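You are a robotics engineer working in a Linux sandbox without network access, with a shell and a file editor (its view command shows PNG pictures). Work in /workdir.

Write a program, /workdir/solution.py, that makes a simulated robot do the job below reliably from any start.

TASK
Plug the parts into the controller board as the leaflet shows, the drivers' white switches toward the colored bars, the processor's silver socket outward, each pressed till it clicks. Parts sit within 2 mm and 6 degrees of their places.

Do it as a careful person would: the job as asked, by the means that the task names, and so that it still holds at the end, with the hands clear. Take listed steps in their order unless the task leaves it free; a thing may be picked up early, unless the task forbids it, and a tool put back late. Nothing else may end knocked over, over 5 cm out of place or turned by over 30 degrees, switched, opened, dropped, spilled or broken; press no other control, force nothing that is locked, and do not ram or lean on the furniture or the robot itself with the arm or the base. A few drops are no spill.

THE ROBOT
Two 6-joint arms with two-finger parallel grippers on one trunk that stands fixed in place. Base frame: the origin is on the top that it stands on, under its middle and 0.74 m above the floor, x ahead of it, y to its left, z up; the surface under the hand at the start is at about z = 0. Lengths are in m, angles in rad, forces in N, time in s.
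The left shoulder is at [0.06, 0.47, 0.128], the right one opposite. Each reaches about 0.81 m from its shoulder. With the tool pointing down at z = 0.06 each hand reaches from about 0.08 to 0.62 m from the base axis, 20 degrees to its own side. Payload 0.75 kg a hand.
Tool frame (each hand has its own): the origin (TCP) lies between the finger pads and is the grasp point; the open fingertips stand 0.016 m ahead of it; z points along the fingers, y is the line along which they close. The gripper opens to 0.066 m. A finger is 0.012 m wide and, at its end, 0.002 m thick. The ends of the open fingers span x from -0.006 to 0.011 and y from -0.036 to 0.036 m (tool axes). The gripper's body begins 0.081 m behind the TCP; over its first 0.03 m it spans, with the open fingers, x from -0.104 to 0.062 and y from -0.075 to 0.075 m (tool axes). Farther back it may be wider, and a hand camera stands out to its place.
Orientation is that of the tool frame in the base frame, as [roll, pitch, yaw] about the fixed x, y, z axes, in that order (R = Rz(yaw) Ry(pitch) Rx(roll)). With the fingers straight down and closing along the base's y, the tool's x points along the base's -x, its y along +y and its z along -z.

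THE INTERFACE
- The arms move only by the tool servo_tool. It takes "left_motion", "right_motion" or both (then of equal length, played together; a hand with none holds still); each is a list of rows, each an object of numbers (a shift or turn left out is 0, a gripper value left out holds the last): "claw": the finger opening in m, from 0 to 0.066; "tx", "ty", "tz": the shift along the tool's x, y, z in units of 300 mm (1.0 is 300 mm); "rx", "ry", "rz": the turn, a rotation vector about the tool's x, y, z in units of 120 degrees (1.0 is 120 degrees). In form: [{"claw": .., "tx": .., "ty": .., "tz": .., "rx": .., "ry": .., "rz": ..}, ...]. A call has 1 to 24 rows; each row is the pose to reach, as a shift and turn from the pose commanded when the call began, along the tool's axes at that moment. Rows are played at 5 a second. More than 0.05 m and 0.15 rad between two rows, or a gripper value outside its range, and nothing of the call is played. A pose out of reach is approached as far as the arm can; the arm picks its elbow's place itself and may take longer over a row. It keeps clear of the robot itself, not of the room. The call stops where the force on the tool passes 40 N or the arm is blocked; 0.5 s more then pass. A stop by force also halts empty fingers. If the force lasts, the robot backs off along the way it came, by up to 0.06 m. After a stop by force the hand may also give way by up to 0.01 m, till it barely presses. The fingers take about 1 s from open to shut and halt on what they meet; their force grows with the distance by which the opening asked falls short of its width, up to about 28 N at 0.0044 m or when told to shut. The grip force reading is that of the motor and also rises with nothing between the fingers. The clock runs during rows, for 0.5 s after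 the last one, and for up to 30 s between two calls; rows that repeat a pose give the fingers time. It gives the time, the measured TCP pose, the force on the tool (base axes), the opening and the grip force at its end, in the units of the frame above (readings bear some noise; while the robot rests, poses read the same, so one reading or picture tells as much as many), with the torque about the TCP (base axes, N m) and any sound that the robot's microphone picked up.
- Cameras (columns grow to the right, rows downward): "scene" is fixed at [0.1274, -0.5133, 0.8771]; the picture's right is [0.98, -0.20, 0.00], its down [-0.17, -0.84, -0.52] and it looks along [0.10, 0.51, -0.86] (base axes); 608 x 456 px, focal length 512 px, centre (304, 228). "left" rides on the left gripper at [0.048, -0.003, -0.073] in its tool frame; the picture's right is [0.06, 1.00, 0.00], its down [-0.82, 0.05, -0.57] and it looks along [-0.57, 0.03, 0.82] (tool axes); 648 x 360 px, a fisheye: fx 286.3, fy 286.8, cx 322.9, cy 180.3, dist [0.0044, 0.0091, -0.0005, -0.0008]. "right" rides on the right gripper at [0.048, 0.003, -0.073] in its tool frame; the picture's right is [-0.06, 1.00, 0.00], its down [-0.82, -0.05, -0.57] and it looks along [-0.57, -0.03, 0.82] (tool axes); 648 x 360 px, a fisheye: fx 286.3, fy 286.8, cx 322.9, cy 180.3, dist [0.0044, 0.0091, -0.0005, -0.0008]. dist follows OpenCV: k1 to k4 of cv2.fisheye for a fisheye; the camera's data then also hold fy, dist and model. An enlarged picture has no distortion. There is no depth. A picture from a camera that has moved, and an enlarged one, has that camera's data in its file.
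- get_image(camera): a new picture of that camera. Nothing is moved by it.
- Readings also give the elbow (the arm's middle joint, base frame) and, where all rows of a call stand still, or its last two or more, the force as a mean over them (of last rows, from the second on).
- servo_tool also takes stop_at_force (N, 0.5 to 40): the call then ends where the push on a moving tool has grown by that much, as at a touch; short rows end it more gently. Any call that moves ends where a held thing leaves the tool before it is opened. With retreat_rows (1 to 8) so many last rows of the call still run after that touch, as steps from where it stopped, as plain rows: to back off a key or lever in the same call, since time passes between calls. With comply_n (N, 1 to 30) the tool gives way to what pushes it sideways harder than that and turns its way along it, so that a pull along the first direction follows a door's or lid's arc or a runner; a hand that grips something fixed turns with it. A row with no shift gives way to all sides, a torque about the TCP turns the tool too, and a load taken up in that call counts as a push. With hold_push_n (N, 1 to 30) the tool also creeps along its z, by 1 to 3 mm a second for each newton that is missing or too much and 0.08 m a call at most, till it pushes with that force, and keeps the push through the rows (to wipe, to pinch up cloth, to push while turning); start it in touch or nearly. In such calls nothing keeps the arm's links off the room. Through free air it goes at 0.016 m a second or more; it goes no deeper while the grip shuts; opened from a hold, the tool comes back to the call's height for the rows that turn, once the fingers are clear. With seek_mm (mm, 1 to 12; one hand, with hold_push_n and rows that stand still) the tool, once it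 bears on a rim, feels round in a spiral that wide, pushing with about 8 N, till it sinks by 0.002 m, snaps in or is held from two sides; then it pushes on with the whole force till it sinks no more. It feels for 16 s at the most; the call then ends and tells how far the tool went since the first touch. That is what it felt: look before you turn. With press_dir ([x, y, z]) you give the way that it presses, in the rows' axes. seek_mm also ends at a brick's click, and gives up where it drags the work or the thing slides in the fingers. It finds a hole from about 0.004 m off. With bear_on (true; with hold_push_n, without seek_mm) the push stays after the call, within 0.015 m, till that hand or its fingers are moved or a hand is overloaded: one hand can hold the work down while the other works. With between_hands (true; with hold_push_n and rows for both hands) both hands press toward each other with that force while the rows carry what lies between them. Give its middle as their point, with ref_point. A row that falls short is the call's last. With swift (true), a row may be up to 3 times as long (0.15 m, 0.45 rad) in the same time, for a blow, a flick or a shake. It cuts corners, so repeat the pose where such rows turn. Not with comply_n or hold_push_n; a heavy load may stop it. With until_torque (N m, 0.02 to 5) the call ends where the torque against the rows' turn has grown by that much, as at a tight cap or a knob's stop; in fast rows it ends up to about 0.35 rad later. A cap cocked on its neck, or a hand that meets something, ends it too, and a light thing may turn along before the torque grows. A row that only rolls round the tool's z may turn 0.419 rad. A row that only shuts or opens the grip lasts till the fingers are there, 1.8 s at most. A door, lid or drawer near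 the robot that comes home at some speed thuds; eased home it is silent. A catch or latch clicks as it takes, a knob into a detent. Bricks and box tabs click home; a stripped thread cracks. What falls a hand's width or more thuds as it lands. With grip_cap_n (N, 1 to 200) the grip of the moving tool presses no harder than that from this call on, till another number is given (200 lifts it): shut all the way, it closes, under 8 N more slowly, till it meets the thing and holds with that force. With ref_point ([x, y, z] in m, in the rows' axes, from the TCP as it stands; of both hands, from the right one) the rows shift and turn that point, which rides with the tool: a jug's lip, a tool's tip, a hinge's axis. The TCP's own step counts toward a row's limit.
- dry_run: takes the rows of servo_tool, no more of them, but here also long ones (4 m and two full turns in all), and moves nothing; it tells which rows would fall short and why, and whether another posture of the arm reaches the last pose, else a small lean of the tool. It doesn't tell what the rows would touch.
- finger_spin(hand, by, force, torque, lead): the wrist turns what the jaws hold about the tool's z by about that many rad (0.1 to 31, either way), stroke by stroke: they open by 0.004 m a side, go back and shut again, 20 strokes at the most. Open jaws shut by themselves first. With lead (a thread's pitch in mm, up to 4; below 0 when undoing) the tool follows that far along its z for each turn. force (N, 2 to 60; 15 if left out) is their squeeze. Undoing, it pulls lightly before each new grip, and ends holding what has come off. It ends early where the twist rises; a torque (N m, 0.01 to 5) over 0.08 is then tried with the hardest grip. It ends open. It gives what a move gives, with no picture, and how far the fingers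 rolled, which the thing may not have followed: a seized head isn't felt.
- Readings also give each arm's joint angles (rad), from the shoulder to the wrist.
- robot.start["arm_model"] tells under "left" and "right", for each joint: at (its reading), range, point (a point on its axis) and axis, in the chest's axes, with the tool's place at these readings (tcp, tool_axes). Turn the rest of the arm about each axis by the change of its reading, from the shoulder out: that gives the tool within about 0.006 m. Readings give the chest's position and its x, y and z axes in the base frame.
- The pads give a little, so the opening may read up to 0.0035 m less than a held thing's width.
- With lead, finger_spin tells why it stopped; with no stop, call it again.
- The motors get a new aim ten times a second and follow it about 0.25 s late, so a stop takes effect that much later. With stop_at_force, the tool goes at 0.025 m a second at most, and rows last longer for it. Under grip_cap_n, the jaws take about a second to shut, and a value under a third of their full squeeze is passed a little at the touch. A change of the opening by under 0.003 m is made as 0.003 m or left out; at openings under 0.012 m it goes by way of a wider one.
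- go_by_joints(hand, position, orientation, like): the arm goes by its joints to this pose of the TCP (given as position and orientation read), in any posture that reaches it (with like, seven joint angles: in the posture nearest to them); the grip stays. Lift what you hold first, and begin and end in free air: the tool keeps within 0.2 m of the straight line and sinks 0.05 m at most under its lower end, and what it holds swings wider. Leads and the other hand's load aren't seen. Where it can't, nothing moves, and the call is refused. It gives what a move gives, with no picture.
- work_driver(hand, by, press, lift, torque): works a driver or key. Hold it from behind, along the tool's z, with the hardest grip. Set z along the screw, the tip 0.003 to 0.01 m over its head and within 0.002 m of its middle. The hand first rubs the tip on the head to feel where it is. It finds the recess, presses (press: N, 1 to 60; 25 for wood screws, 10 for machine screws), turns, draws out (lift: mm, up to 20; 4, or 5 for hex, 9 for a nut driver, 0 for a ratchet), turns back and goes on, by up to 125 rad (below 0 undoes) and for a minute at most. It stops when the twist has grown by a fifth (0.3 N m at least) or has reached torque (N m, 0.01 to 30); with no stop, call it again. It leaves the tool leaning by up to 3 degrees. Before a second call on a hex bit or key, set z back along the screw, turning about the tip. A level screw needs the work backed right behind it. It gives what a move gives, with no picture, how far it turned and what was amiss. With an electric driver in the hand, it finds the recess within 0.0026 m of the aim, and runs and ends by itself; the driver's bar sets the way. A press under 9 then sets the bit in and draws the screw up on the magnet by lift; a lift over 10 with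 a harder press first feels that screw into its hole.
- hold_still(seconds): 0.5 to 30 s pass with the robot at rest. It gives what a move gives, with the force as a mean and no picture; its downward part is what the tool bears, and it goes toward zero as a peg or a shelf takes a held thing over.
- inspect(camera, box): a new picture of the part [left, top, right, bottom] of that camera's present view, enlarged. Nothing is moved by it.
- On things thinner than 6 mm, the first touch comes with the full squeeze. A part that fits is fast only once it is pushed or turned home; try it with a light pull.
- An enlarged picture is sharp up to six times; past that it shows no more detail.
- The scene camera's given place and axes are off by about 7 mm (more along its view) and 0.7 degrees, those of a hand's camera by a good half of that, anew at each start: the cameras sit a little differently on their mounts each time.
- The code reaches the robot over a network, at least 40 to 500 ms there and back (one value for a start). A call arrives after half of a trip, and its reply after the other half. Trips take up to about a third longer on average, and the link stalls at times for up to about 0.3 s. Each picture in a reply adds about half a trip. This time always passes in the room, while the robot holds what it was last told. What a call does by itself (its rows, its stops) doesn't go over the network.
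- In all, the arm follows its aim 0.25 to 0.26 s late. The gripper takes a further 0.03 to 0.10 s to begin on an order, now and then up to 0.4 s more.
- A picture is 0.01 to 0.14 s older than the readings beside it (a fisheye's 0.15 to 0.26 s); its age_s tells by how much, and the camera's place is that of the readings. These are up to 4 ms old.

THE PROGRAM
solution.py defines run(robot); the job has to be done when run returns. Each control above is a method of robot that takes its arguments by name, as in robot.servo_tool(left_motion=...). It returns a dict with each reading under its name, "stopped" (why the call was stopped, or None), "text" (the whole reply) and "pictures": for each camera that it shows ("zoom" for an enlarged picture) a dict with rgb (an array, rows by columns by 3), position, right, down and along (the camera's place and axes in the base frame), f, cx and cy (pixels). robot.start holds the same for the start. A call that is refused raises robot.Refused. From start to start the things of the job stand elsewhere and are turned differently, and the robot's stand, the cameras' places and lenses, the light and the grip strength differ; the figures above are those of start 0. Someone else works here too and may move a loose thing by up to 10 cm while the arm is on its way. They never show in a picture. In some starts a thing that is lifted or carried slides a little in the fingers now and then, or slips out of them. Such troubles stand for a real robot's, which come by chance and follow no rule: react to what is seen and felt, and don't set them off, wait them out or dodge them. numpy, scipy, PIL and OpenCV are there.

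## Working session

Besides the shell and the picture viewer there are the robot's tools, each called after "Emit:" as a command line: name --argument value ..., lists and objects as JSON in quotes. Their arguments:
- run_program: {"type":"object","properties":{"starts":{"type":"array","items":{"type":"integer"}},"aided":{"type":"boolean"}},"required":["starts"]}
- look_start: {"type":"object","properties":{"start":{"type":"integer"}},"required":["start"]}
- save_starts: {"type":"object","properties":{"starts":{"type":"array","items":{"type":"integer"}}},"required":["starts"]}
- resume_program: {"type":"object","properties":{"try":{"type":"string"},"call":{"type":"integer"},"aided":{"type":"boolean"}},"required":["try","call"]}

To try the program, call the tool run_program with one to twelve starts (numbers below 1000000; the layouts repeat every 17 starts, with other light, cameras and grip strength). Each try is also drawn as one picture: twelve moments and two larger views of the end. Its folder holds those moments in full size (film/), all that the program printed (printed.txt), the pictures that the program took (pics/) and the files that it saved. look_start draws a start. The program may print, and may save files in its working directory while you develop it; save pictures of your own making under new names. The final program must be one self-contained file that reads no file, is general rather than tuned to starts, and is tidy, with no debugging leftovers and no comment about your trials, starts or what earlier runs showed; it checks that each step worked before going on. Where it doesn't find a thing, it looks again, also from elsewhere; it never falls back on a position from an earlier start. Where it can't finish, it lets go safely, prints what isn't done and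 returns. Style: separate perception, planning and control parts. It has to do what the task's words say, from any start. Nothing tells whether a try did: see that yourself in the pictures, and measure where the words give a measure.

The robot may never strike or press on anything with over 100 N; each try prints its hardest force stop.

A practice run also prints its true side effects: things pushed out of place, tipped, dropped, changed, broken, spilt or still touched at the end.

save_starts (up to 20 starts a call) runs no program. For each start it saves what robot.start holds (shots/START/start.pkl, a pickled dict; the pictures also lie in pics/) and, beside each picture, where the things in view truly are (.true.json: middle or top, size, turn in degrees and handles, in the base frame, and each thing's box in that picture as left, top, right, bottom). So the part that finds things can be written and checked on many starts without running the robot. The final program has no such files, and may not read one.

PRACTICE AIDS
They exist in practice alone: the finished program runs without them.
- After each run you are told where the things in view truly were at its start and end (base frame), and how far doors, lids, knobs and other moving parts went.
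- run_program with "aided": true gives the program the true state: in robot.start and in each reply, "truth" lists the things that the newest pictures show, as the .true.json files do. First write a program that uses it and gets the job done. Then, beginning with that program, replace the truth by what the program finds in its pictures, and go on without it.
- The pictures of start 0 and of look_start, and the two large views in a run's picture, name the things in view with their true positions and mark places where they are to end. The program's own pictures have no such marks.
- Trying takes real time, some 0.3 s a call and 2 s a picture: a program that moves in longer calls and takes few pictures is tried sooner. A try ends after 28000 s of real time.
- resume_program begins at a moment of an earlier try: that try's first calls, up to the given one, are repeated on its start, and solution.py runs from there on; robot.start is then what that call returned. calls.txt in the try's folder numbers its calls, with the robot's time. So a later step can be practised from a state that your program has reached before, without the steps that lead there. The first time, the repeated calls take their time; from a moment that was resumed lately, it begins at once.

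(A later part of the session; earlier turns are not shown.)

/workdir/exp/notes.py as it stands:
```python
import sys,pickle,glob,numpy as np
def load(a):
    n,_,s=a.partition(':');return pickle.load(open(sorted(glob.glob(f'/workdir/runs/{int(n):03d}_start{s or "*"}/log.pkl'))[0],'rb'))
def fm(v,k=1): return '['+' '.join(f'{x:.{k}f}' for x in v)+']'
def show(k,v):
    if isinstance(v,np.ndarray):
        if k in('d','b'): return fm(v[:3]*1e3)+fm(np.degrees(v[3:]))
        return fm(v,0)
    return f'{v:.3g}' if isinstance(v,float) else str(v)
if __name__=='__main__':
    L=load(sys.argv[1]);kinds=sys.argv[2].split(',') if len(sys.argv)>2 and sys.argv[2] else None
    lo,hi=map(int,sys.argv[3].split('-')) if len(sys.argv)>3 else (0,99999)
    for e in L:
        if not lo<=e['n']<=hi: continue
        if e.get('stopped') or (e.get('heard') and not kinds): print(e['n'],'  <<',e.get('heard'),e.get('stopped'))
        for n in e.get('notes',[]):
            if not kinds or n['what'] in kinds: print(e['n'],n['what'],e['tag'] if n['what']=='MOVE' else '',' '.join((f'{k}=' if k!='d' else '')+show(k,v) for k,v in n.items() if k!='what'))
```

```bash
cd /workdir; cat src/m_arm.py; cd exp; python notes.py 25:311 MOVE,pick,atgrip,MISHAP 200-520 | cut -c1-190 | head -90
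```

```text
# ======================================================================================
# Control: the arms
# ======================================================================================

class Mishap(Exception):
    """A step did not work out."""


class Dropped(Mishap):
    """The fingers have lost what they held."""


class Unseen(Mishap):
    """A picture does not show a thing where it should be."""


class Link:
    """The robot's controls, with the newest readings and a count of the clicks heard."""

    def __init__(self, robot):
        self.robot, self.readings, self.clicks = robot, robot.start, 0

    def call(self, name, **arguments):
        try:
            reply = getattr(self.robot, name)(**arguments)
        except self.robot.Refused as refusal:
            raise Mishap(f"{name} was refused: {refusal}") from refusal
        if "left_position" in reply:
            self.readings = reply
        self.clicks += any(sound in str(reply.get("heard")) for sound in ("snap", "click"))
        return reply

    def tool_reading(self, side):
        rotation = Rotation.from_euler("xyz", self.readings[f"{side}_orientation"]).as_matrix()
        return pose(self.readings[f"{side}_position"], rotation)


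class Arm:
    """Brings a tool to true poses. The joints are springs with friction, so the command has to lead them."""

    SPRING = np.array([50, 320, 280, 37, 37, 20])
    WEIGHT = np.array([0, 13, 8, 0, 0, 0])            # what each spring bears, as a weight at the tool
    FRICTION = np.array([4, 0, 0, 1, 1, 5]) * 1e-3    # as the lag that it causes
    GEAR_FRICTION = np.array([0, 0.58, 0.85, 0, 0, 0])  # as a share of the sag
    LEARNING = np.array([0.5, 0.5, 0.4, 0.4, 0.4, 0.5])
    STILL = np.array([0.3, 0.2, 1.5, 2, 2, 3]) * 1e-3
    FINE = [1, 3, 4]

    def __init__(self, link, calibration, side):
        self.link, self.calibration, self.side = link, calibration, side
        self.chain = calibration.chains[side]
        self.bias = np.zeros(6)
        self.held_width = None
        self.command = link.tool_reading(side)

    @property
    def width(self):
        return self.link.readings[f"{self.side}_width"]

    @property
    def force(self):
        return np.array(self.link.readings[f"{self.side}_force"])

    @property
    def angles(self):
        return self.chain.angles(self.link.tool_reading(self.side))

    @property
    def tool(self):
        return self.calibration.tool(self.side, self.angles)

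    def anchor(self):
        """Commands the present pose outright, since rows count from a command that cannot be read."""
        readings = self.link.readings
        self.command = self.link.tool_reading(self.side)
        self.link.call("go_by_joints", hand=self.side, position=list(readings[f"{self.side}_position"]),
                       orientation=list(readings[f"{self.side}_orientation"]), like=list(readings[f"{self.side}_joint angles"]))

    def _play(self, poses, claw=None):
        for first in range(0, len(poses), 24):
            rows = []
            for goal in poses[first:first + 24]:
                step = inverse(self.command) @ goal
                values = np.r_[step[:3, 3] / 0.3, turn_vector(step[:3, :3]) / (120 * DEG)]
                rows.append(dict(zip(("tx", "ty", "tz", "rx", "ry", "rz"), values.tolist())))
                if claw is not None:
                    rows[-1]["claw"] = float(claw)
            stopped = self.link.call("servo_tool", **{f"{self.side}_motion": rows})["stopped"]
            self.command = self.link.tool_reading(self.side) if stopped else goal
            if self.held_width and self.width < max(self.held_width - 0.0045, 0.001):
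                self.held_width = None
                raise Dropped("the part slipped out of the fingers")
            if stopped:
                raise Mishap(f"the {self.side} arm was stopped: {stopped}")

    def _run_through(self, aims, stride, rest, claw=None):
        """Plays straight lines in the joints from the command through these angles, then rests for some rows."""
        poses, start = [], self.chain.angles(self.command)
        for end in aims:
            line = [self.chain.forward(angles) for angles in np.linspace(start, end, 9)]
            length = max(max(distance, angle / 3) for distance, angle in map(gap, line, line[1:]))
            poses += [self.chain.forward(angles) for angles in np.linspace(start, end, int(8 * length / stride) + 2)[1:]]
            start = end
        self._play(poses + poses[-1:] * rest, claw)

    def _aim(self, angles, way):
        """The command under which the joints come to rest at these angles, each moving in its given way."""
        sag = self.WEIGHT * self.chain.jacobian(angles)[2] / self.SPRING
        friction = self.FRICTION + self.GEAR_FRICTION * np.abs(sag)
        return np.clip(angles + sag + self.bias + way * friction, self.chain.LOW - 0.02, self.chain.HIGH + 0.02)

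    def travel(self, waypoints, claw=None, stride=0.03):
        """A long move through joint angles, which ends within a few millimetres."""
        way = np.sign(waypoints[-1] - ([self.angles] + waypoints)[-2])
        self._run_through([self._aim(angles, 0) for angles in waypoints[:-1]] + [self._aim(waypoints[-1], way)], stride, 3, claw)

    def _angles_for(self, tool):
        angles = self.calibration.angles_for(self.side, tool)
        if self.chain.room(angles) < -0.04:
            raise Mishap(f"the {self.side} arm does not reach the place")
        return angles

    def step(self, tool, in_touch=False):
        """A short move. What it misses by in free air is learnt for the next one."""
        goal = self._angles_for(tool)
        way = np.sign(goal - self.angles) * (np.abs(goal - self.angles) > self.STILL)
        self._run_through([np.where(way, self._aim(goal, way), self.chain.angles(self.command))], 0.006, 3)
        if not in_touch:
            self.bias = np.clip(self.bias + self.LEARNING * np.abs(way) * np.clip(goal - self.angles, -0.015, 0.015), -0.03, 0.03)

    def settle(self, tool):
        """Steps toward a pose until the tool is close to it. Tells whether it got there."""
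        bias = self.bias
        for tolerance in (0.9, 1.0, 1.3, 1.6, 2.0, 2.8):
            self.step(tool)
            if gap(self.tool, tool)[0] < tolerance * MM:
                return True
        self.bias = bias
        return False

    def push(self, tool, point, force):
        """Leans on the joints' springs so that, at this pose, a point on the tool exerts a force."""
        goal = self._angles_for(tool)
        slopes = carried(self.chain.jacobian(goal + self.calibration.offsets[self.side]), point - tool[:3, 3])
        lead = slopes[:3].T @ force / self.SPRING
        self._run_through([self._aim(goal, np.clip(lead / 0.006, -1, 1)) + lead], 0.002, 2)

    def fine_turns(self, point, shift):
        """Turns of the shoulder and the wrist that shift a point on the tool. The other joints stick too much for fine work."""
        slopes = carried(self.chain.jacobian(self.angles + self.calibration.offsets[self.side]), point - self.tool[:3, 3])[:3]
        turns = np.zeros(6)
        turns[self.FINE] = np.linalg.solve(slopes[:, self.FINE].T @ slopes[:, self.FINE] + 1e-4 * np.eye(3), slopes[:, self.FINE].T @ shift)
        return turns

    def dab(self, angles, point, lift, depth):
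        """Lifts a point on the tool above where these angles put it, and comes down to press lightly there."""
        up, way = self.fine_turns(point, Z), np.eye(6)[1]
        top, bottom = (self._aim(angles + height * up, np.sign(height) * way) for height in (lift, -depth))
        line = np.vstack([np.linspace(self.chain.angles(self.command), top, 3)[1:], np.linspace(top, bottom, 5), bottom])
        self._play([self.chain.forward(aim) for aim in line])

    def relax(self):
        self._run_through([self._aim(self.angles, 0)], 0.004, 2)

    def grasp(self, width):
        """Shuts the fingers. Tells whether they hold something of this width."""
        self._play([self.command] * 4, 0.0)
        self.held_width = width if -0.0036 < self.width - width < 0.002 else None
        return self.held_width is not None

    def open(self, opening):
        self.held_width = None
        self._play([self.command] * 3, opening)
212 MOVE J3 kind=blue driver side=left at=[383 109 14] w=18.1 tilt=0
216 MOVE J1 kind=blue driver side=left at=[379 103 14] w=18.1 tilt=0
218 pick  kind=blue driver sup=0.793 [0.4 1.1 -2.0][-0.1 -0.2 0.1]
227 atgrip  [0.7 -0.5 3.6][-0.4 -0.3 0.0] bias=[-1 4 5 0 -3 -5] w=29.1
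227 MISHAP  text=the blue driver was not gripped
234 MOVE J1 kind=blue driver side=left at=[382 106 14] w=18.1 tilt=0
236 pick  kind=blue driver sup=0.798 [3.5 -0.1 -1.8][-0.3 -0.2 0.1]
241 atgrip  [-0.5 -0.6 -0.2][0.1 -0.1 -0.1] bias=[3 2 3 0 -1 5] w=22.9
241 MISHAP  text=the blue driver was not gripped
246 MOVE J1 kind=blue driver side=left at=[380 109 14] w=18.1 tilt=10
250 pick  kind=blue driver sup=0.532 [1.8 -0.8 -1.3][1.2 -0.3 -2.4]
256 atgrip  [-0.2 -0.2 -0.7][0.1 0.1 0.2] bias=[1 1 4 1 -3 -3] w=22.9
256 MISHAP  text=the blue driver was not gripped
263 MOVE J1 kind=blue driver side=left at=[380 111 14] w=18.1 tilt=10
265 pick  kind=blue driver sup=0.815 [4.6 0.3 -1.8][-0.5 -0.2 0.0]
273 atgrip  [-0.6 0.2 -0.7][-0.0 0.2 0.3] bias=[1 1 -1 1 -3 -2] w=22.9
273 MISHAP  text=the blue driver was not gripped
278 MOVE J1 kind=blue driver side=left at=[379 115 14] w=18.1 tilt=20
282 pick  kind=blue driver sup=0.46 [3.0 -2.1 -2.2][0.4 0.7 4.7]
288 atgrip  [0.4 -0.1 0.9][-0.2 -0.2 0.3] bias=[1 -2 -4 3 2 -0] w=22.9
288 MISHAP  text=the blue driver was not gripped
295 MOVE J1 kind=blue driver side=left at=[378 116 14] w=24 tilt=0
299 pick  kind=blue driver sup=0.623 [0.0 -0.4 -0.9][-1.2 -0.7 0.4]
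304 atgrip  [-0.5 0.2 -0.5][0.1 0.2 0.1] bias=[1 -2 -6 1 3 1] w=22.9
306 MISHAP  text=the blue driver does not show as expected in the fingers
319 MOVE J1 kind=blue driver side=right at=[139 47 14] w=18.1 tilt=0
323 MOVE J2 kind=blue driver side=right at=[139 42 14] w=18.1 tilt=0
325 pick  kind=blue driver sup=0.816 [-0.1 -0.0 3.1][0.5 0.1 -0.1]
332 atgrip  [0.7 1.7 0.3][0.3 -0.2 0.2] bias=[-2 1 -2 -0 -4 -1] w=16.9
349 MOVE J2 kind=blue driver side=left at=[518 30 14] w=32 tilt=20
354 MOVE table kind=blue driver side=left at=[519 22 14] w=32 tilt=20
356 pick  kind=blue driver sup=0.713 [0.2 -0.4 -0.3][-0.6 -0.3 0.6]
364 atgrip  [-1.3 -2.5 1.0][-0.2 -0.1 -0.2] bias=[1 -3 -4 0 0 -2] w=30.7
375 MOVE table kind=blue driver side=right at=[144 45 14] w=18.1 tilt=10
379 pick  kind=blue driver sup=0.846 [-0.8 -5.1 2.5][0.3 -0.1 -0.2]
385 atgrip  [-0.1 0.0 -0.8][-0.1 0.1 0.0] bias=[0 -1 -5 -4 -1 -1] w=16.9
404 MOVE J1 kind=gold driver side=right at=[244 125 11] w=18.1 tilt=20
406 pick  kind=gold driver sup=0.684 [-1.3 -2.5 4.1][0.9 -0.2 -0.4]
412 atgrip  [0.8 -0.1 1.6][-0.1 -0.3 -0.0] bias=[-1 -4 -8 -2 3 -0] w=16.9
429 MOVE J6 kind=gold driver side=left at=[253 199 11] w=18.1 tilt=0
432 pick  kind=gold driver sup=0.664 [2.5 0.2 -3.5][0.8 -0.0 -0.4]
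437 atgrip  [-0.4 0.9 -0.3][0.3 0.1 -0.1] bias=[0 0 -0 -0 -2 3] w=22.9
437 MISHAP  text=the gold driver was not gripped
442 MOVE table kind=gold driver side=left at=[255 203 11] w=18.1 tilt=0
445 pick  kind=gold driver sup=0.483 [-1.6 -0.5 -4.1][3.6 -0.4 -2.3]
450 atgrip  [-0.4 0.1 -0.6][-0.1 -0.1 -0.2] bias=[-4 -0 0 -0 1 -2] w=22.9
450 MISHAP  text=the gold driver was not gripped
457 MOVE table kind=gold driver side=left at=[254 206 11] w=18.1 tilt=10
459 pick  kind=gold driver sup=0.842 [-0.0 -0.2 -4.4][0.0 -0.0 -0.2]
464 atgrip  [0.1 -0.8 -0.2][-0.1 0.3 -0.0] bias=[1 3 4 -1 -4 2] w=22.9
464 MISHAP  text=the gold driver was not gripped
469 MOVE table kind=gold driver side=left at=[254 207 11] w=18.1 tilt=10
473 pick  kind=gold driver sup=0.773 [0.4 -2.9 -5.6][-0.4 -0.9 -0.0]
478 atgrip  [-0.2 -0.3 0.0][-0.1 -0.0 -0.1] bias=[1 -2 1 2 -0 0] w=22.9
478 MISHAP  text=the gold driver was not gripped
485 MOVE table kind=gold driver side=left at=[254 207 11] w=18.1 tilt=10
487 pick  kind=gold driver sup=0.82 [3.4 -0.3 -4.4][-0.6 -0.3 -0.3]
492 atgrip  [-0.5 -0.1 -0.1][-0.3 0.1 0.1] bias=[-1 -5 -2 2 0 3] w=22.9
492 MISHAP  text=the gold driver was not gripped
497 MOVE table kind=gold driver side=left at=[254 210 11] w=18.1 tilt=10
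501 pick  kind=gold driver sup=0.627 [-2.0 0.5 -2.5][-0.2 -0.6 -0.3]
506 atgrip  [-0.0 -0.4 0.2][-0.0 -0.1 -0.1] bias=[1 -1 1 -0 0 2] w=22.9
506 MISHAP  text=the gold driver was not gripped
513 MOVE table kind=gold driver side=right at=[90 22 11] w=32 tilt=20
517 pick  kind=gold driver sup=0.607 [1.0 0.3 0.6][-0.5 -1.3 -0.8]
```

```bash
cd /workdir/exp; cat v9.py; cat notes.py; python - <<'E'
from notes import *
L=load('25:311')
for e in L:
    if 195<=e['n']<=245: print(e['n'],e['name'] if 'name' in e else '', 'w %.1f'%(e.get('left_width',0)*1e3), 'F %.1f'%e.get('left_finger_force',0), [r.get('claw') for r in e.get('args',{}).get('left_motion',[])][:1] if 'args' in e else '', e.get('heard'))
E
```

```text
from lib import *
from notes import load
import sys
L=load(sys.argv[1]);ns=[int(a) for a in sys.argv[2].split(',')]
ims=[]
for n in ns:
    while not L[n]['pics']: n+=1
    im=cv2.resize(pic(L[n])['rgb'],(432,432),interpolation=cv2.INTER_AREA).copy();cv2.putText(im,str(n),(5,20),0,0.7,(255,255,0),2);ims.append(im)
show(ims,min(3,len(ims)))
import sys,pickle,glob,numpy as np
def load(a):
    n,_,s=a.partition(':');return pickle.load(open(sorted(glob.glob(f'/workdir/runs/{int(n):03d}_start{s or "*"}/log.pkl'))[0],'rb'))
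def fm(v,k=1): return '['+' '.join(f'{x:.{k}f}' for x in v)+']'
def show(k,v):
    if isinstance(v,np.ndarray):
        if k in('d','b'): return fm(v[:3]*1e3)+fm(np.degrees(v[3:]))
        return fm(v,0)
    return f'{v:.3g}' if isinstance(v,float) else str(v)
if __name__=='__main__':
    L=load(sys.argv[1]);kinds=sys.argv[2].split(',') if len(sys.argv)>2 and sys.argv[2] else None
    lo,hi=map(int,sys.argv[3].split('-')) if len(sys.argv)>3 else (0,99999)
    for e in L:
        if not lo<=e['n']<=hi: continue
        if e.get('stopped') or (e.get('heard') and not kinds): print(e['n'],'  <<',e.get('heard'),e.get('stopped'))
        for n in e.get('notes',[]):
            if not kinds or n['what'] in kinds: print(e['n'],n['what'],e['tag'] if n['what']=='MOVE' else '',' '.join((f'{k}=' if k!='d' else '')+show(k,v) for k,v in n.items() if k!='what'))
195  w 66.0 F 0.1  None
196  w 66.0 F 0.2  None
197  w 66.0 F 0.0  None
198  w 0.0 F 0.0  None
199  w 66.0 F 0.1  None
200  w 66.0 F 0.1  None
201  w 66.0 F 0.1  None
202  w 0.0 F 0.0  None
203  w 66.0 F 0.0  None
204  w 66.0 F 0.1  None
205  w 66.0 F 0.1  None
206  w 66.0 F 0.2  None
207  w 66.0 F 0.1  None
208  w 66.0 F 0.1  snap
209  w 66.0 F 0.2  None
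210  w 66.0 F 0.1  None
211  w 66.0 F 0.1  None
212  w 0.0 F 0.0  None
213  w 66.0 F 0.0  None
214  w 29.1 F 0.0  None
215  w 29.1 F 0.1  None
216  w 0.0 F 0.0  None
217  w 29.1 F 0.1  None
218  w 0.0 F 0.0  None
219  w 29.1 F 0.0  None
220  w 29.1 F 0.0  None
221  w 29.1 F 0.7  None
222  w 29.4 F 0.8  None
223  w 29.1 F 1.1  None
224  w 29.1 F 1.2  None
225  w 29.4 F 1.9  None
226  w 29.1 F 0.0  None
227  w 29.1 F 0.3  None
228  w 29.1 F 0.0  None
229  w 36.9 F 0.1  None
230  w 36.9 F 0.0  None
231  w 66.0 F 0.2  None
232  w 66.0 F 0.1  None
233  w 66.0 F 0.1  None
234  w 0.0 F 0.0  None
235  w 29.1 F 0.0  None
236  w 0.0 F 0.0  None
237  w 29.1 F 0.1  None
238  w 29.1 F 0.1  None
239  w 29.1 F 0.1  None
240  w 29.1 F 0.1  None
241  w 22.9 F 33.3  None
242  w 22.9 F 33.2  None
243  w 30.9 F 0.1  None
244  w 30.9 F 0.0  None
245  w 65.8 F 0.0  None
```

```bash
cd /workdir; cat src/f_calib.py src/n_eyes.py
```

```text
# ======================================================================================
# Perception: where the hands and their cameras truly are
# ======================================================================================

def carried(steps, lever):
    """Shifts and turns (columns) about one point, restated for a point that lies `lever` away."""
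    return np.vstack([steps[:3] + np.cross(steps[3:].T, lever).T, steps[3:]])


def turned_twice(rotation):
    return np.kron(np.eye(2), rotation)


@dataclass
class Sighting:
    side: str
    angles: np.ndarray
    fit: Fit
    target: str               # "fingers" or "board"


class Calibration:
    """Solves for each arm's joint offsets and camera mount, and for the board's place, from all sightings."""

    OFFSET_SIGMA = np.array([0.6, 0.8, 1.0, 3, 3, 3]) * DEG
    MOUNT_SIGMA = np.r_[np.full(3, 5 * MM), np.full(3, 0.4 * DEG)]
    ARM_NOISE = np.r_[np.full(3, 0.7 * MM), np.full(3, 0.2 * DEG)]
    PLANAR = [0, 1, 5]

    def __init__(self, chains, mounts):
        self.chains, self.stated_mounts, self.mounts = chains, mounts, dict(mounts)
        self.offsets = {side: np.zeros(6) for side in chains}
        self.columns = {side: slice(12 * n, 12 * n + 12) for n, side in enumerate(chains)}
        self.board, self.sightings = None, []
        self._solve()

    def tool(self, side, angles):
        return self.chains[side].forward(angles + self.offsets[side])

    def camera(self, side, angles):
        return self.tool(side, angles) @ self.mounts[side]

    def angles_for(self, side, tool):
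        """What the joints have to read for the tool to be truly at this pose."""
        return self.chains[side].angles(tool) - self.offsets[side]

    def _slopes(self, side, angles, point, on_board):
        """How a thing seen at this point moves with the unknowns, less the board's own motion."""
        tool = self.tool(side, angles)
        slopes = np.zeros((6, 27))
        slopes[:, self.columns[side]] = np.hstack([
            carried(self.chains[side].jacobian(angles + self.offsets[side]), point - tool[:3, 3]),
            carried(turned_twice(tool[:3, :3]), point - apply(tool, self.mounts[side][:3, 3]))])
        if on_board:
            slopes[self.PLANAR, [24, 25, 26]] = -1
        return slopes

    def spread(self, side, angles, point, on_board=False):
        """The covariance, in the camera's axes, of where a thing known to be at this point will show."""
        slopes = turned_twice(self.camera(side, angles)[:3, :3].T) @ self._slopes(side, angles, point, on_board)
        return slopes @ self.covariance @ slopes.T + np.diag((2 * self.ARM_NOISE) ** 2)

    def surprise(self, side, angles, fit):
        """The squared distance, in standard deviations, of a sighting of the board from what was expected."""
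        miss, slopes, noise = self._equations(Sighting(side, angles, fit, "board"))
        return miss @ np.linalg.solve(slopes @ self.covariance @ slopes.T + noise, miss)

    def board_sightings(self, side):
        return sum(sighting.side == side and sighting.target == "board" for sighting in self.sightings)

    def learn(self, side, angles, fit, target):
        self.sightings.append(Sighting(side, angles, fit, target))
        for _ in range(2 if len(self.sightings) < 20 else 1):
            self._solve()

    def move_board(self, board):
        """Takes note that the board has been moved, as if it had lain there in all sightings so far."""
        for sighting in self.sightings:
            if sighting.target == "board":
                camera = self.camera(sighting.side, sighting.angles)
                sighting.fit.pose = inverse(camera) @ board @ inverse(self.board) @ camera @ sighting.fit.pose
        self.board = board

    def _equations(self, sighting):
        side, target = sighting.side, sighting.target
        noise = np.linalg.inv(sighting.fit.information + stiffness(1, 3))
        if target == "fingers":
            mount = self.mounts[side]
            seen, axes = mount @ sighting.fit.pose, turned_twice(mount[:3, :3])
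            slopes = np.zeros((6, 27))
            slopes[:, self.columns[side]][:, 6:] = carried(np.eye(6), seen[:3, 3] - mount[:3, 3])
            floor = np.r_[np.full(3, 0.1 * MM), np.full(3, 0.5 * DEG)]
            return step_between(seen, np.eye(4)), slopes, axes @ noise @ axes.T + np.diag(floor ** 2)
        camera = self.camera(side, sighting.angles)
        seen, axes = camera @ sighting.fit.pose, turned_twice(camera[:3, :3])
        return (step_between(seen, self.board), self._slopes(side, sighting.angles, seen[:3, 3], True),
                axes @ noise @ axes.T + np.diag(self.ARM_NOISE ** 2))

    def _solve(self):
        weights = 1 / np.r_[np.tile(np.r_[self.OFFSET_SIGMA, self.MOUNT_SIGMA], 2), 0.05, 0.05, 0.2] ** 2
        normal, push = np.diag(weights), np.zeros(27)
        for side, columns in self.columns.items():
            push[columns] = weights[columns] * np.r_[-self.offsets[side], step_between(self.mounts[side], self.stated_mounts[side])]
        for sighting in self.sightings:
            miss, slopes, noise = self._equations(sighting)
            trust = np.linalg.inv(noise)
            trust /= np.sqrt(1 + miss @ trust @ miss / 25) if len(self.sightings) > 8 else 1
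            normal += slopes.T @ trust @ slopes
            push += slopes.T @ trust @ miss
        self.covariance = np.linalg.inv(normal)
        step = self.covariance @ push
        for side, columns in self.columns.items():
            self.offsets[side] = self.offsets[side] + step[columns][:6]
            self.mounts[side] = nudged(self.mounts[side], step[columns][6:])
        if self.board is not None:
            self.board = nudged(self.board, np.r_[step[24:26], 0, 0, 0, step[26]])


# ======================================================================================
# Control: looking
# ======================================================================================

class Eyes:
    """Takes the hands' pictures and keeps the calibration and the scene up to date with them."""

    GOOD_BOARD_FIT, SURE_BOARD_FIT = 0.57, 0.7

    def __init__(self, link):
        self.link, start = link, link.readings
        self.lenses = {side: Picture(start["pictures"][side]) for side in SIDES}
        chains = {side: Chain(start["arm_model"][side], np.array(start["chest position"])) for side in SIDES}
        mounts = {side: inverse(link.tool_reading(side)) @ self.lenses[side].stated_pose for side in SIDES}
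        self.calibration = Calibration(chains, mounts)
        self.scene = Scene(self.calibration)
        self.gains = {side: np.ones(3) for side in SIDES}
        for side in SIDES:
            self._learn_mount(side)

    def _learn_mount(self, side):
        """Places a camera on its hand by where it shows the open fingers."""
        stated, model = inverse(self.calibration.mounts[side]), fingers(self.link.readings[f"{side}_width"])
        fits = [fit_pose(self.lenses[side], model, shifted(stated, np.array([across, down, 0]) * MM), 10,
                         stiffness(0.005, 0.4 * DEG), backdrop=TABLE_COLOUR) for across in (-4, 0, 4) for down in (-5, 0, 5)]
        self.calibration.learn(side, None, best_of(*fits), "fingers")

    def _angles(self, side):
        return self.calibration.chains[side].angles(self.link.tool_reading(side))

    def view_of(self, side, picture):
        gain = table_gain(picture)
        self.gains[side] = self.gains[side] if gain is None else gain
        return View(self.calibration, side, self._angles(side), self.link.readings[f"{side}_width"], picture, self.gains[side])

    def _zoom(self, side, corners):
        lens = self.lenses[side]
        corners = np.clip(corners, 0, (lens.width, lens.height)).astype(int)
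        reply = self.link.call("inspect", camera=side, box=corners.ravel().tolist())
        return self.view_of(side, Picture(reply["pictures"]["zoom"]))

    def wide(self, side):
        """The upper middle of the fisheye's view, which the fingers leave free."""
        lens = self.lenses[side]
        return self._zoom(side, np.array([[0.25, 0], [0.75, 0.5]]) * (lens.width, lens.height))

    def close(self, side, point, radius):
        seen, lens = apply(inverse(self.calibration.camera(side, self._angles(side))), point), self.lenses[side]
        half = min(radius / np.linalg.norm(seen) * lens.focal[0], 150)
        middle = np.clip(lens.project(seen), 40, (lens.width - 40, lens.height - 40))
        return self._zoom(side, np.array([middle - half, middle + half]))

    def find_board(self, view, around):
        """Searches a picture for the board, widely about a point, and places it roughly. Tells whether it is there."""
        fit = search_board(view, around, 0.2, np.arange(0, 360, 6) * DEG)
        if not self._bears_out(fit, 800):
            return False
        if self.scene.board is None:
            self.calibration.board = levelled(view.camera @ fit.pose, np.eye(4))
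        rough = Fit(fit.pose, fit.support, fit.count, stiffness(0.005, 2.5 * DEG))
        self.calibration.learn(view.side, view.angles, rough, "board")
        return True

    def see_board(self, view, solids=()):
        """The board's fit to a picture, or None."""
        board = self.scene.board
        solids = self.scene.placed_solids() + [part.solid for part in self.scene.loose] + list(solids)
        fit = fit_board(view, board, 0.003, solids)
        if fit.count > 150 and fit.support < self.SURE_BOARD_FIT:
            fit = best_of(fit, fit_board(view, board, 0.008, solids))
        if fit.count > 800 and fit.support < self.SURE_BOARD_FIT:
            yaws = heading(board[:, 0]) + np.arange(-9, 10, 3) * DEG
            fit = best_of(fit, search_board(view, board[:3, 3], 0.06, yaws, solids))
        sure = fit.support > self.SURE_BOARD_FIT and fit.count > 800
        surprise = self.calibration.surprise(view.side, view.angles, fit)
        if not sure and (not self._bears_out(fit) or surprise > 40):
            return None
        if surprise > 100 and self.calibration.board_sightings(view.side) > 8:
            note(what="BOARDMOVED", d=step_between(board, view.camera @ fit.pose), s=surprise)  # DEV
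            self.calibration.move_board(levelled(view.camera @ fit.pose, np.eye(4)))
        self.calibration.learn(view.side, view.angles, fit, "board")
        return fit

    def _bears_out(self, fit, least_count=150):
        return fit.support > self.GOOD_BOARD_FIT and fit.count > least_count

    def see_load(self, side, load):
        """Finds how a part lies in the fingers, where it may have slid or turned. Gives the board's pose in that picture."""
        shape, to_camera = load.kind.shape, inverse(self.calibration.mounts[side])
        placed = self.calibration.tool(side, self._angles(side)) @ load.pose
        view = self.close(side, apply(placed, shape.middle * (1, 1, 0.5)), shape.radius + 0.022)
        reach = view.reach_for(1.5 * MM, placed[:3, 3])

        def fit_from(x, z, tilt):
            guess = pose(FINGERTIP + np.array([x, 0, z]) * 3 * MM, about_y(tilt * 12 * DEG)) @ shifted(load.pose, -FINGERTIP)
            depth_sigma = 1.5 if x or z or tilt else 0.4
            return fit_pose(view.picture, shape, to_camera @ guess, reach, stiffness(np.array([3, 3, depth_sigma]) * MM, 0.1), view.occluders())

        fit = first_good(itertools.starmap(fit_from, outward(3, 2, 2)), max(0.65, load.support - 0.05))
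        note(what="held", sup=fit.support, d=step_between(load.pose, inverse(to_camera) @ fit.pose))  # DEV
        if fit.support < 0.5:
            raise Unseen(f"the {load.kind.name} does not show as expected in the fingers")
        board = self.see_board(view, [(shape, view.camera @ fit.pose)])
        note(what="board", sup=board.support if board else 0, b=step_between(self.scene.board, view.camera @ board.pose) if board else np.zeros(6))  # DEV
        load.pose, load.support = self.calibration.mounts[side] @ fit.pose, fit.support
        return view.camera @ board.pose if board else self.scene.board

    def see_in_socket(self, side, slot):
        """The pose on the board of the part that was left in a slot, or None if it does not show there."""
        shape, left = slot.kind.shape, self.scene.placed[slot]
        view = self.close(side, apply(self.scene.board @ left, shape.middle), shape.radius + 0.025)
        board = self.see_board(view)
        board = view.camera @ board.pose if board else self.scene.board
        occluders = view.occluders([(PLAIN_BOARD, board)] + self.scene.placed_solids(without=slot))
        halfway = shifted(nearest_seat(slot, left), slot.kind.stroke / 2 * Z)
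        guesses = [left] + [shifted(halfway, np.array(steps) * 3 * MM) for steps in outward(2, 2, 1)]
        reach = view.reach_for(2 * MM, apply(board, left[:3, 3]))
        fit = first_good((fit_pose(view.picture, shape, inverse(view.camera) @ board @ guess, reach, stiffness(0.003, 0.1), occluders)
                          for guess in guesses), 0.62 if slot in self.scene.clicked else 0.75)
        seen = inverse(board) @ view.camera @ fit.pose
        note(what="socket", sup=fit.support, click=slot in self.scene.clicked, d=step_between(nearest_seat(slot, left), seen))  # DEV
        return seen if fit.support > 0.55 else None

    def survey(self, side, sought=()):
        view = self.wide(side)
        self.see_board(view)
        self.scene.take_in(view, sought)
        return view
```

```bash
cd /workdir; cat src/c_models.py; cd exp; rm -f ../tmp/a.png; python v9.py 25:311 218,236,306,432,459,487
```

```text
def pin_rows(count, half_gap, along_x):
    """Two header strips with their pins, under a small circuit board."""
    boxes = []
    for side in (-half_gap, half_gap):
        parts = [("black", 0, (6, 8.5), 2.54 * count, 2.5)] + [("brass", at, (0, 6), 0.8, 0.8) for at in row(count, 2.54)]
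        for colour, at, z, length, width in parts:
            boxes.append(box(colour, at, side, z, length, width) if along_x else box(colour, side, at, z, width, length))
    return boxes


def block_boxes():
    boxes = [box("green", 0, 0, (7.8, 21.7), 21, 13.9, 0.8), box("green", 0, 0, (0, 7.8), 18.9, 9.8, 0.6)]
    for x in row(4, 5.08):
        boxes += [box("steel", x, 0, (21.7,), 3.7, 3.7, disc=True), box("black", x, 0, (21.7,), 0.66, 3)]
        boxes += [box("black", x, y, (11.3, 16.4), 3.4, 0) for y in (-6.95, 6.95)]
    return boxes


def driver_boxes(colour, top):
    return ([box("black", 0, 0, (8.5, 10.1), 24, 32), box(colour, 0, 4.5, (10.1, 12.7), 18.1, 21),
             box("white", 0, -12.05, (10.1, 14.1), 12.1, 6.05, 0.4)]
            + [box(colour, x, 4.5, (12.7, top), 1.5, 21) for x in row(6, 3.32)]
            + [box("black", x, -12.05, (14.1,), 1.65, 1.65) for x in row(3, 3.5)] + pin_rows(10, 10.16, False))


def processor_boxes():
    return [box("red", 0, 0, (8.5, 10.1), 62, 19.7), box("steel", -20.55, 0, (10.1, 23.5), 21, 15.9, 0.4),
            box("black", 4, 0, (10.1, 11.3), 12, 12), box("black", 18.5, 0, (10.1, 10.9), 5.7, 5.7),
            box("white", 26, 0, (10.1, 12.2), 4.1, 4.1)] + pin_rows(22, 7.62, True)


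def relay_boxes():
    return ([box("black", 0, 0, (10.1, 35.9), 25.9, 25.8, 1.0), box("white", 0, 0, (35.9,), 18.3, 8.2)]
            + [box("steel", x, y, (0, 10.1), 0.8, 6.4) for x in (-8, 8) for y in (-6, 6)])


def fuse_boxes(colour):
    return ([box(colour, 0, 0, (6.6, 16.9), 18, 4.6, 0.6), box(colour, 0, 0, (16.9, 19.1), 19.1, 5.2, 0.6)]
            + [box("steel", x, 0, (0, 6.6), 5.3, 0.7) for x in (-4.7, 4.7)]
            + [box("white", x, 0, (19.1,), 1.8, 1.8, disc=True) for x in (-6.5, 6.5)])


PLATE_TOP, PCB_TOP = 3, 12.6
COLUMNS = row(6, 42)


def board_boxes(contacts=True):
    """The board's frame: x from J1 to J6, y toward the motor sockets, z up from the table."""
    level = (PCB_TOP,)
    boxes = [box("plate", 0, 0, (0, PLATE_TOP), 294, 184), box("pcb", 0, 0, (PCB_TOP - 1.6, PCB_TOP), 269.8, 159.8)]
    boxes += [box("white", x, y, (PCB_TOP + 1.2,), 5.6, 5.6, disc=True) for x in (-129, 0, 129) for y in (-74, 74)]

    def socket(x, y, size, height, holes, hole_size):
        boxes.append(box("black", x, y, (PCB_TOP, PCB_TOP + height), *size))
        if contacts:
            boxes.extend(box("brass", x + a, y + b, (PCB_TOP + height,), *hole_size) for a, b in holes)

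    for number, x in enumerate(COLUMNS):
        boxes += [box("sky" if number < 3 else "sand", x, -13, level, 24.15, 4.15),
                  box("white", x, 8, (PCB_TOP + 5.3,), 6.5, 6.5, disc=True)]
        for side in (-1, 1):
            wall = (PCB_TOP, PCB_TOP + 9)
            boxes += [box("green", x, 58 + side * 6.47, wall, 24.2, 2.3), box("green", x + side * 10.95, 58, wall, 2.3, 15.24)]
            socket(x + side * 10.16, 8, (5.6, 28.2), 8.5, [(0, b) for b in row(10, 2.54)], (1.8, 1.8))
    for side in (-1, 1):
        socket(-80, -48 + side * 7.62, (58.7, 5.6), 8.5, [(a, 0) for a in row(22, 2.54)], (1.8, 1.8))
        socket(100 + side * 8, -48, (5.6, 23), 11, [(0, -6), (0, 6)], (2, 7.5))
    for x, colour in ((0, "red"), (44, "yellow")):
        socket(x, -48, (19.2, 5.6), 9, [(-4.7, 0), (4.7, 0)], (6.4, 2))
        boxes.append(box(colour, x, -57, level, 20.15, 5.15))
    return boxes


BOARD = Shape(board_boxes(), spacing=1.5)
PLAIN_BOARD = Shape(board_boxes(contacts=False), spacing=3)

FINGERTIP = np.array([3.5, 0, 16]) * MM


def finger_section(opening, side, back):
    """The corners of a finger's cross-section, this far behind its tip, in the tool's frame."""
    low_x, high_x = -1.5 * MM - 0.373 * back, 8.56 * MM + 0.188 * back
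    inner, outer = opening / 2 - 0.12 * MM + 0.103 * back, opening / 2 + 1.33 * MM + 0.456 * back
    return np.array([(x, side * y, FINGERTIP[2] - back)
                     for x, y in ((low_x, inner), (high_x, inner), (high_x, outer), (low_x, outer))])


def fingers(opening, length=0.04):
    """Both fingers. They toe in, so it is their tips that hold a thing."""
    return Wedges([[finger_section(opening, side, back) for back in (0, length)] for side in (-1, 1)], sampled=0.85)


def resting_poses(shape, symmetric):
    """The ways in which a thing can lie on a table, the steadiest first."""
    rests = []
    for *normal, offset in np.unique(ConvexHull(shape.corners).equations.round(5), axis=0):
        rotation = Rotation.align_vectors([-Z], [normal])[0].as_matrix()
        rest = pose(-offset * Z, rotation)
        corners, middle = apply(rest, shape.corners), apply(rest, shape.mass_centre)
        sole = cv2.convexHull(np.float32(corners[corners[:, 2] < 0.02 * MM, :2] / MM))
        steadiness = cv2.pointPolygonTest(sole, tuple(middle[:2] / MM), True) * MM / middle[2]
        twins = [np.array(normal), np.array(normal) * ((-1, -1, 1) if symmetric else 1)]
        if steadiness > 0.12 and all(-other[2, :3] @ twin < 0.99 for _, other in rests for twin in twins):
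            rests.append((steadiness, rest))
    return [rest for _, rest in sorted(rests, key=lambda entry: -entry[0])]


def settled(shape, placed, floor):
    """The pose in which a thing comes to rest from this one, sinking and tipping onto the heights that `floor` gives."""
    for _ in range(4):
        centre, points = apply(placed, shape.mass_centre), apply(placed, np.vstack([shape.corners, shape.points[::3]]))
        rises = np.c_[np.ones(len(points)), np.cross(points - centre, Z)[:, :2]]
        lift, *tip = linprog([1, 0, 0], -rises, points[:, 2] - floor(points), bounds=[(-1, 1), (-0.2, 0.2), (-0.2, 0.2)]).x
        placed = pose(centre + lift * Z, turn([*tip, 0])) @ shifted(placed, -centre)
        if np.linalg.norm(tip) < 0.02:
            break
    return placed


class Kind:
    """A sort of part. Its frame has z up from the tips of its pins, and x and y as on the board."""

    def __init__(self, name, boxes, colour, symmetric, mouth, stroke):
        self.name, self.shape, self.colour = name, Shape(boxes, 0.5 if "fuse" in name else 0.8), colour
        self.symmetric = symmetric        # whether it also fits its socket turned by half a turn
        self.mouth = mouth * MM           # the socket's height over the circuit board
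        self.stroke = stroke * MM         # how far the part goes into the socket
        self.rests = resting_poses(self.shape, symmetric)
        self.usual_rest = self.rests[0] if "fuse" in name else np.eye(4)

    def alike(self, placed):
        """The poses in which the part looks as it does in this one."""
        return [placed @ pose(rotation=about_z(yaw)) for yaw in (0, np.pi)[:1 + self.symmetric]]

    def laid_flat(self, placed):
        """The nearest pose in which the part lies on the bare table."""
        rests = [twin for rest in self.rests for twin in self.alike(rest)]
        return levelled(placed, min(rests, key=lambda rest: gap_in_tilt(placed, rest)))


BLOCK = Kind("terminal block", block_boxes(), "green", True, 9, 7)
BLUE_DRIVER = Kind("blue driver", driver_boxes("blue", 27.1), "blue", False, 8.5, 6)
GOLD_DRIVER = Kind("gold driver", driver_boxes("gold", 22.1), "gold", False, 8.5, 6)
PROCESSOR = Kind("processor", processor_boxes(), "red", False, 8.5, 6)
RED_FUSE = Kind("red fuse", fuse_boxes("red"), "red", True, 9, 6)
YELLOW_FUSE = Kind("yellow fuse", fuse_boxes("yellow"), "yellow", True, 9, 6)
RELAY = Kind("relay", relay_boxes(), "black", True, 11, 9.5)
FUSES = [RED_FUSE, YELLOW_FUSE]
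KINDS = [BLOCK, BLUE_DRIVER, GOLD_DRIVER, PROCESSOR, RED_FUSE, YELLOW_FUSE, RELAY]


@dataclass(frozen=True, eq=False)
class Slot:
    name: str
    kind: Kind
    x: float
    y: float

    def seat(self, height=0.0):
        """The part's pose on the board, this far above being home."""
        return pose((self.x * MM, self.y * MM, PCB_TOP * MM + self.kind.mouth - self.kind.stroke + height))


LEAFLET_STEPS = [
    [Slot(f"MOTOR {n + 1}", BLOCK, x, 58) for n, x in enumerate(COLUMNS)],
    [Slot(f"J{n + 1}", BLUE_DRIVER, COLUMNS[n], 8) for n in range(3)],
    [Slot(f"J{n + 1}", GOLD_DRIVER, COLUMNS[n], 8) for n in range(3, 6)],
    [Slot("the processor's socket", PROCESSOR, -80, -48)],
    [Slot("10 A", RED_FUSE, 0, -48), Slot("20 A", YELLOW_FUSE, 44, -48)],
    [Slot("the relay's socket", RELAY, 100, -48)],
]
```

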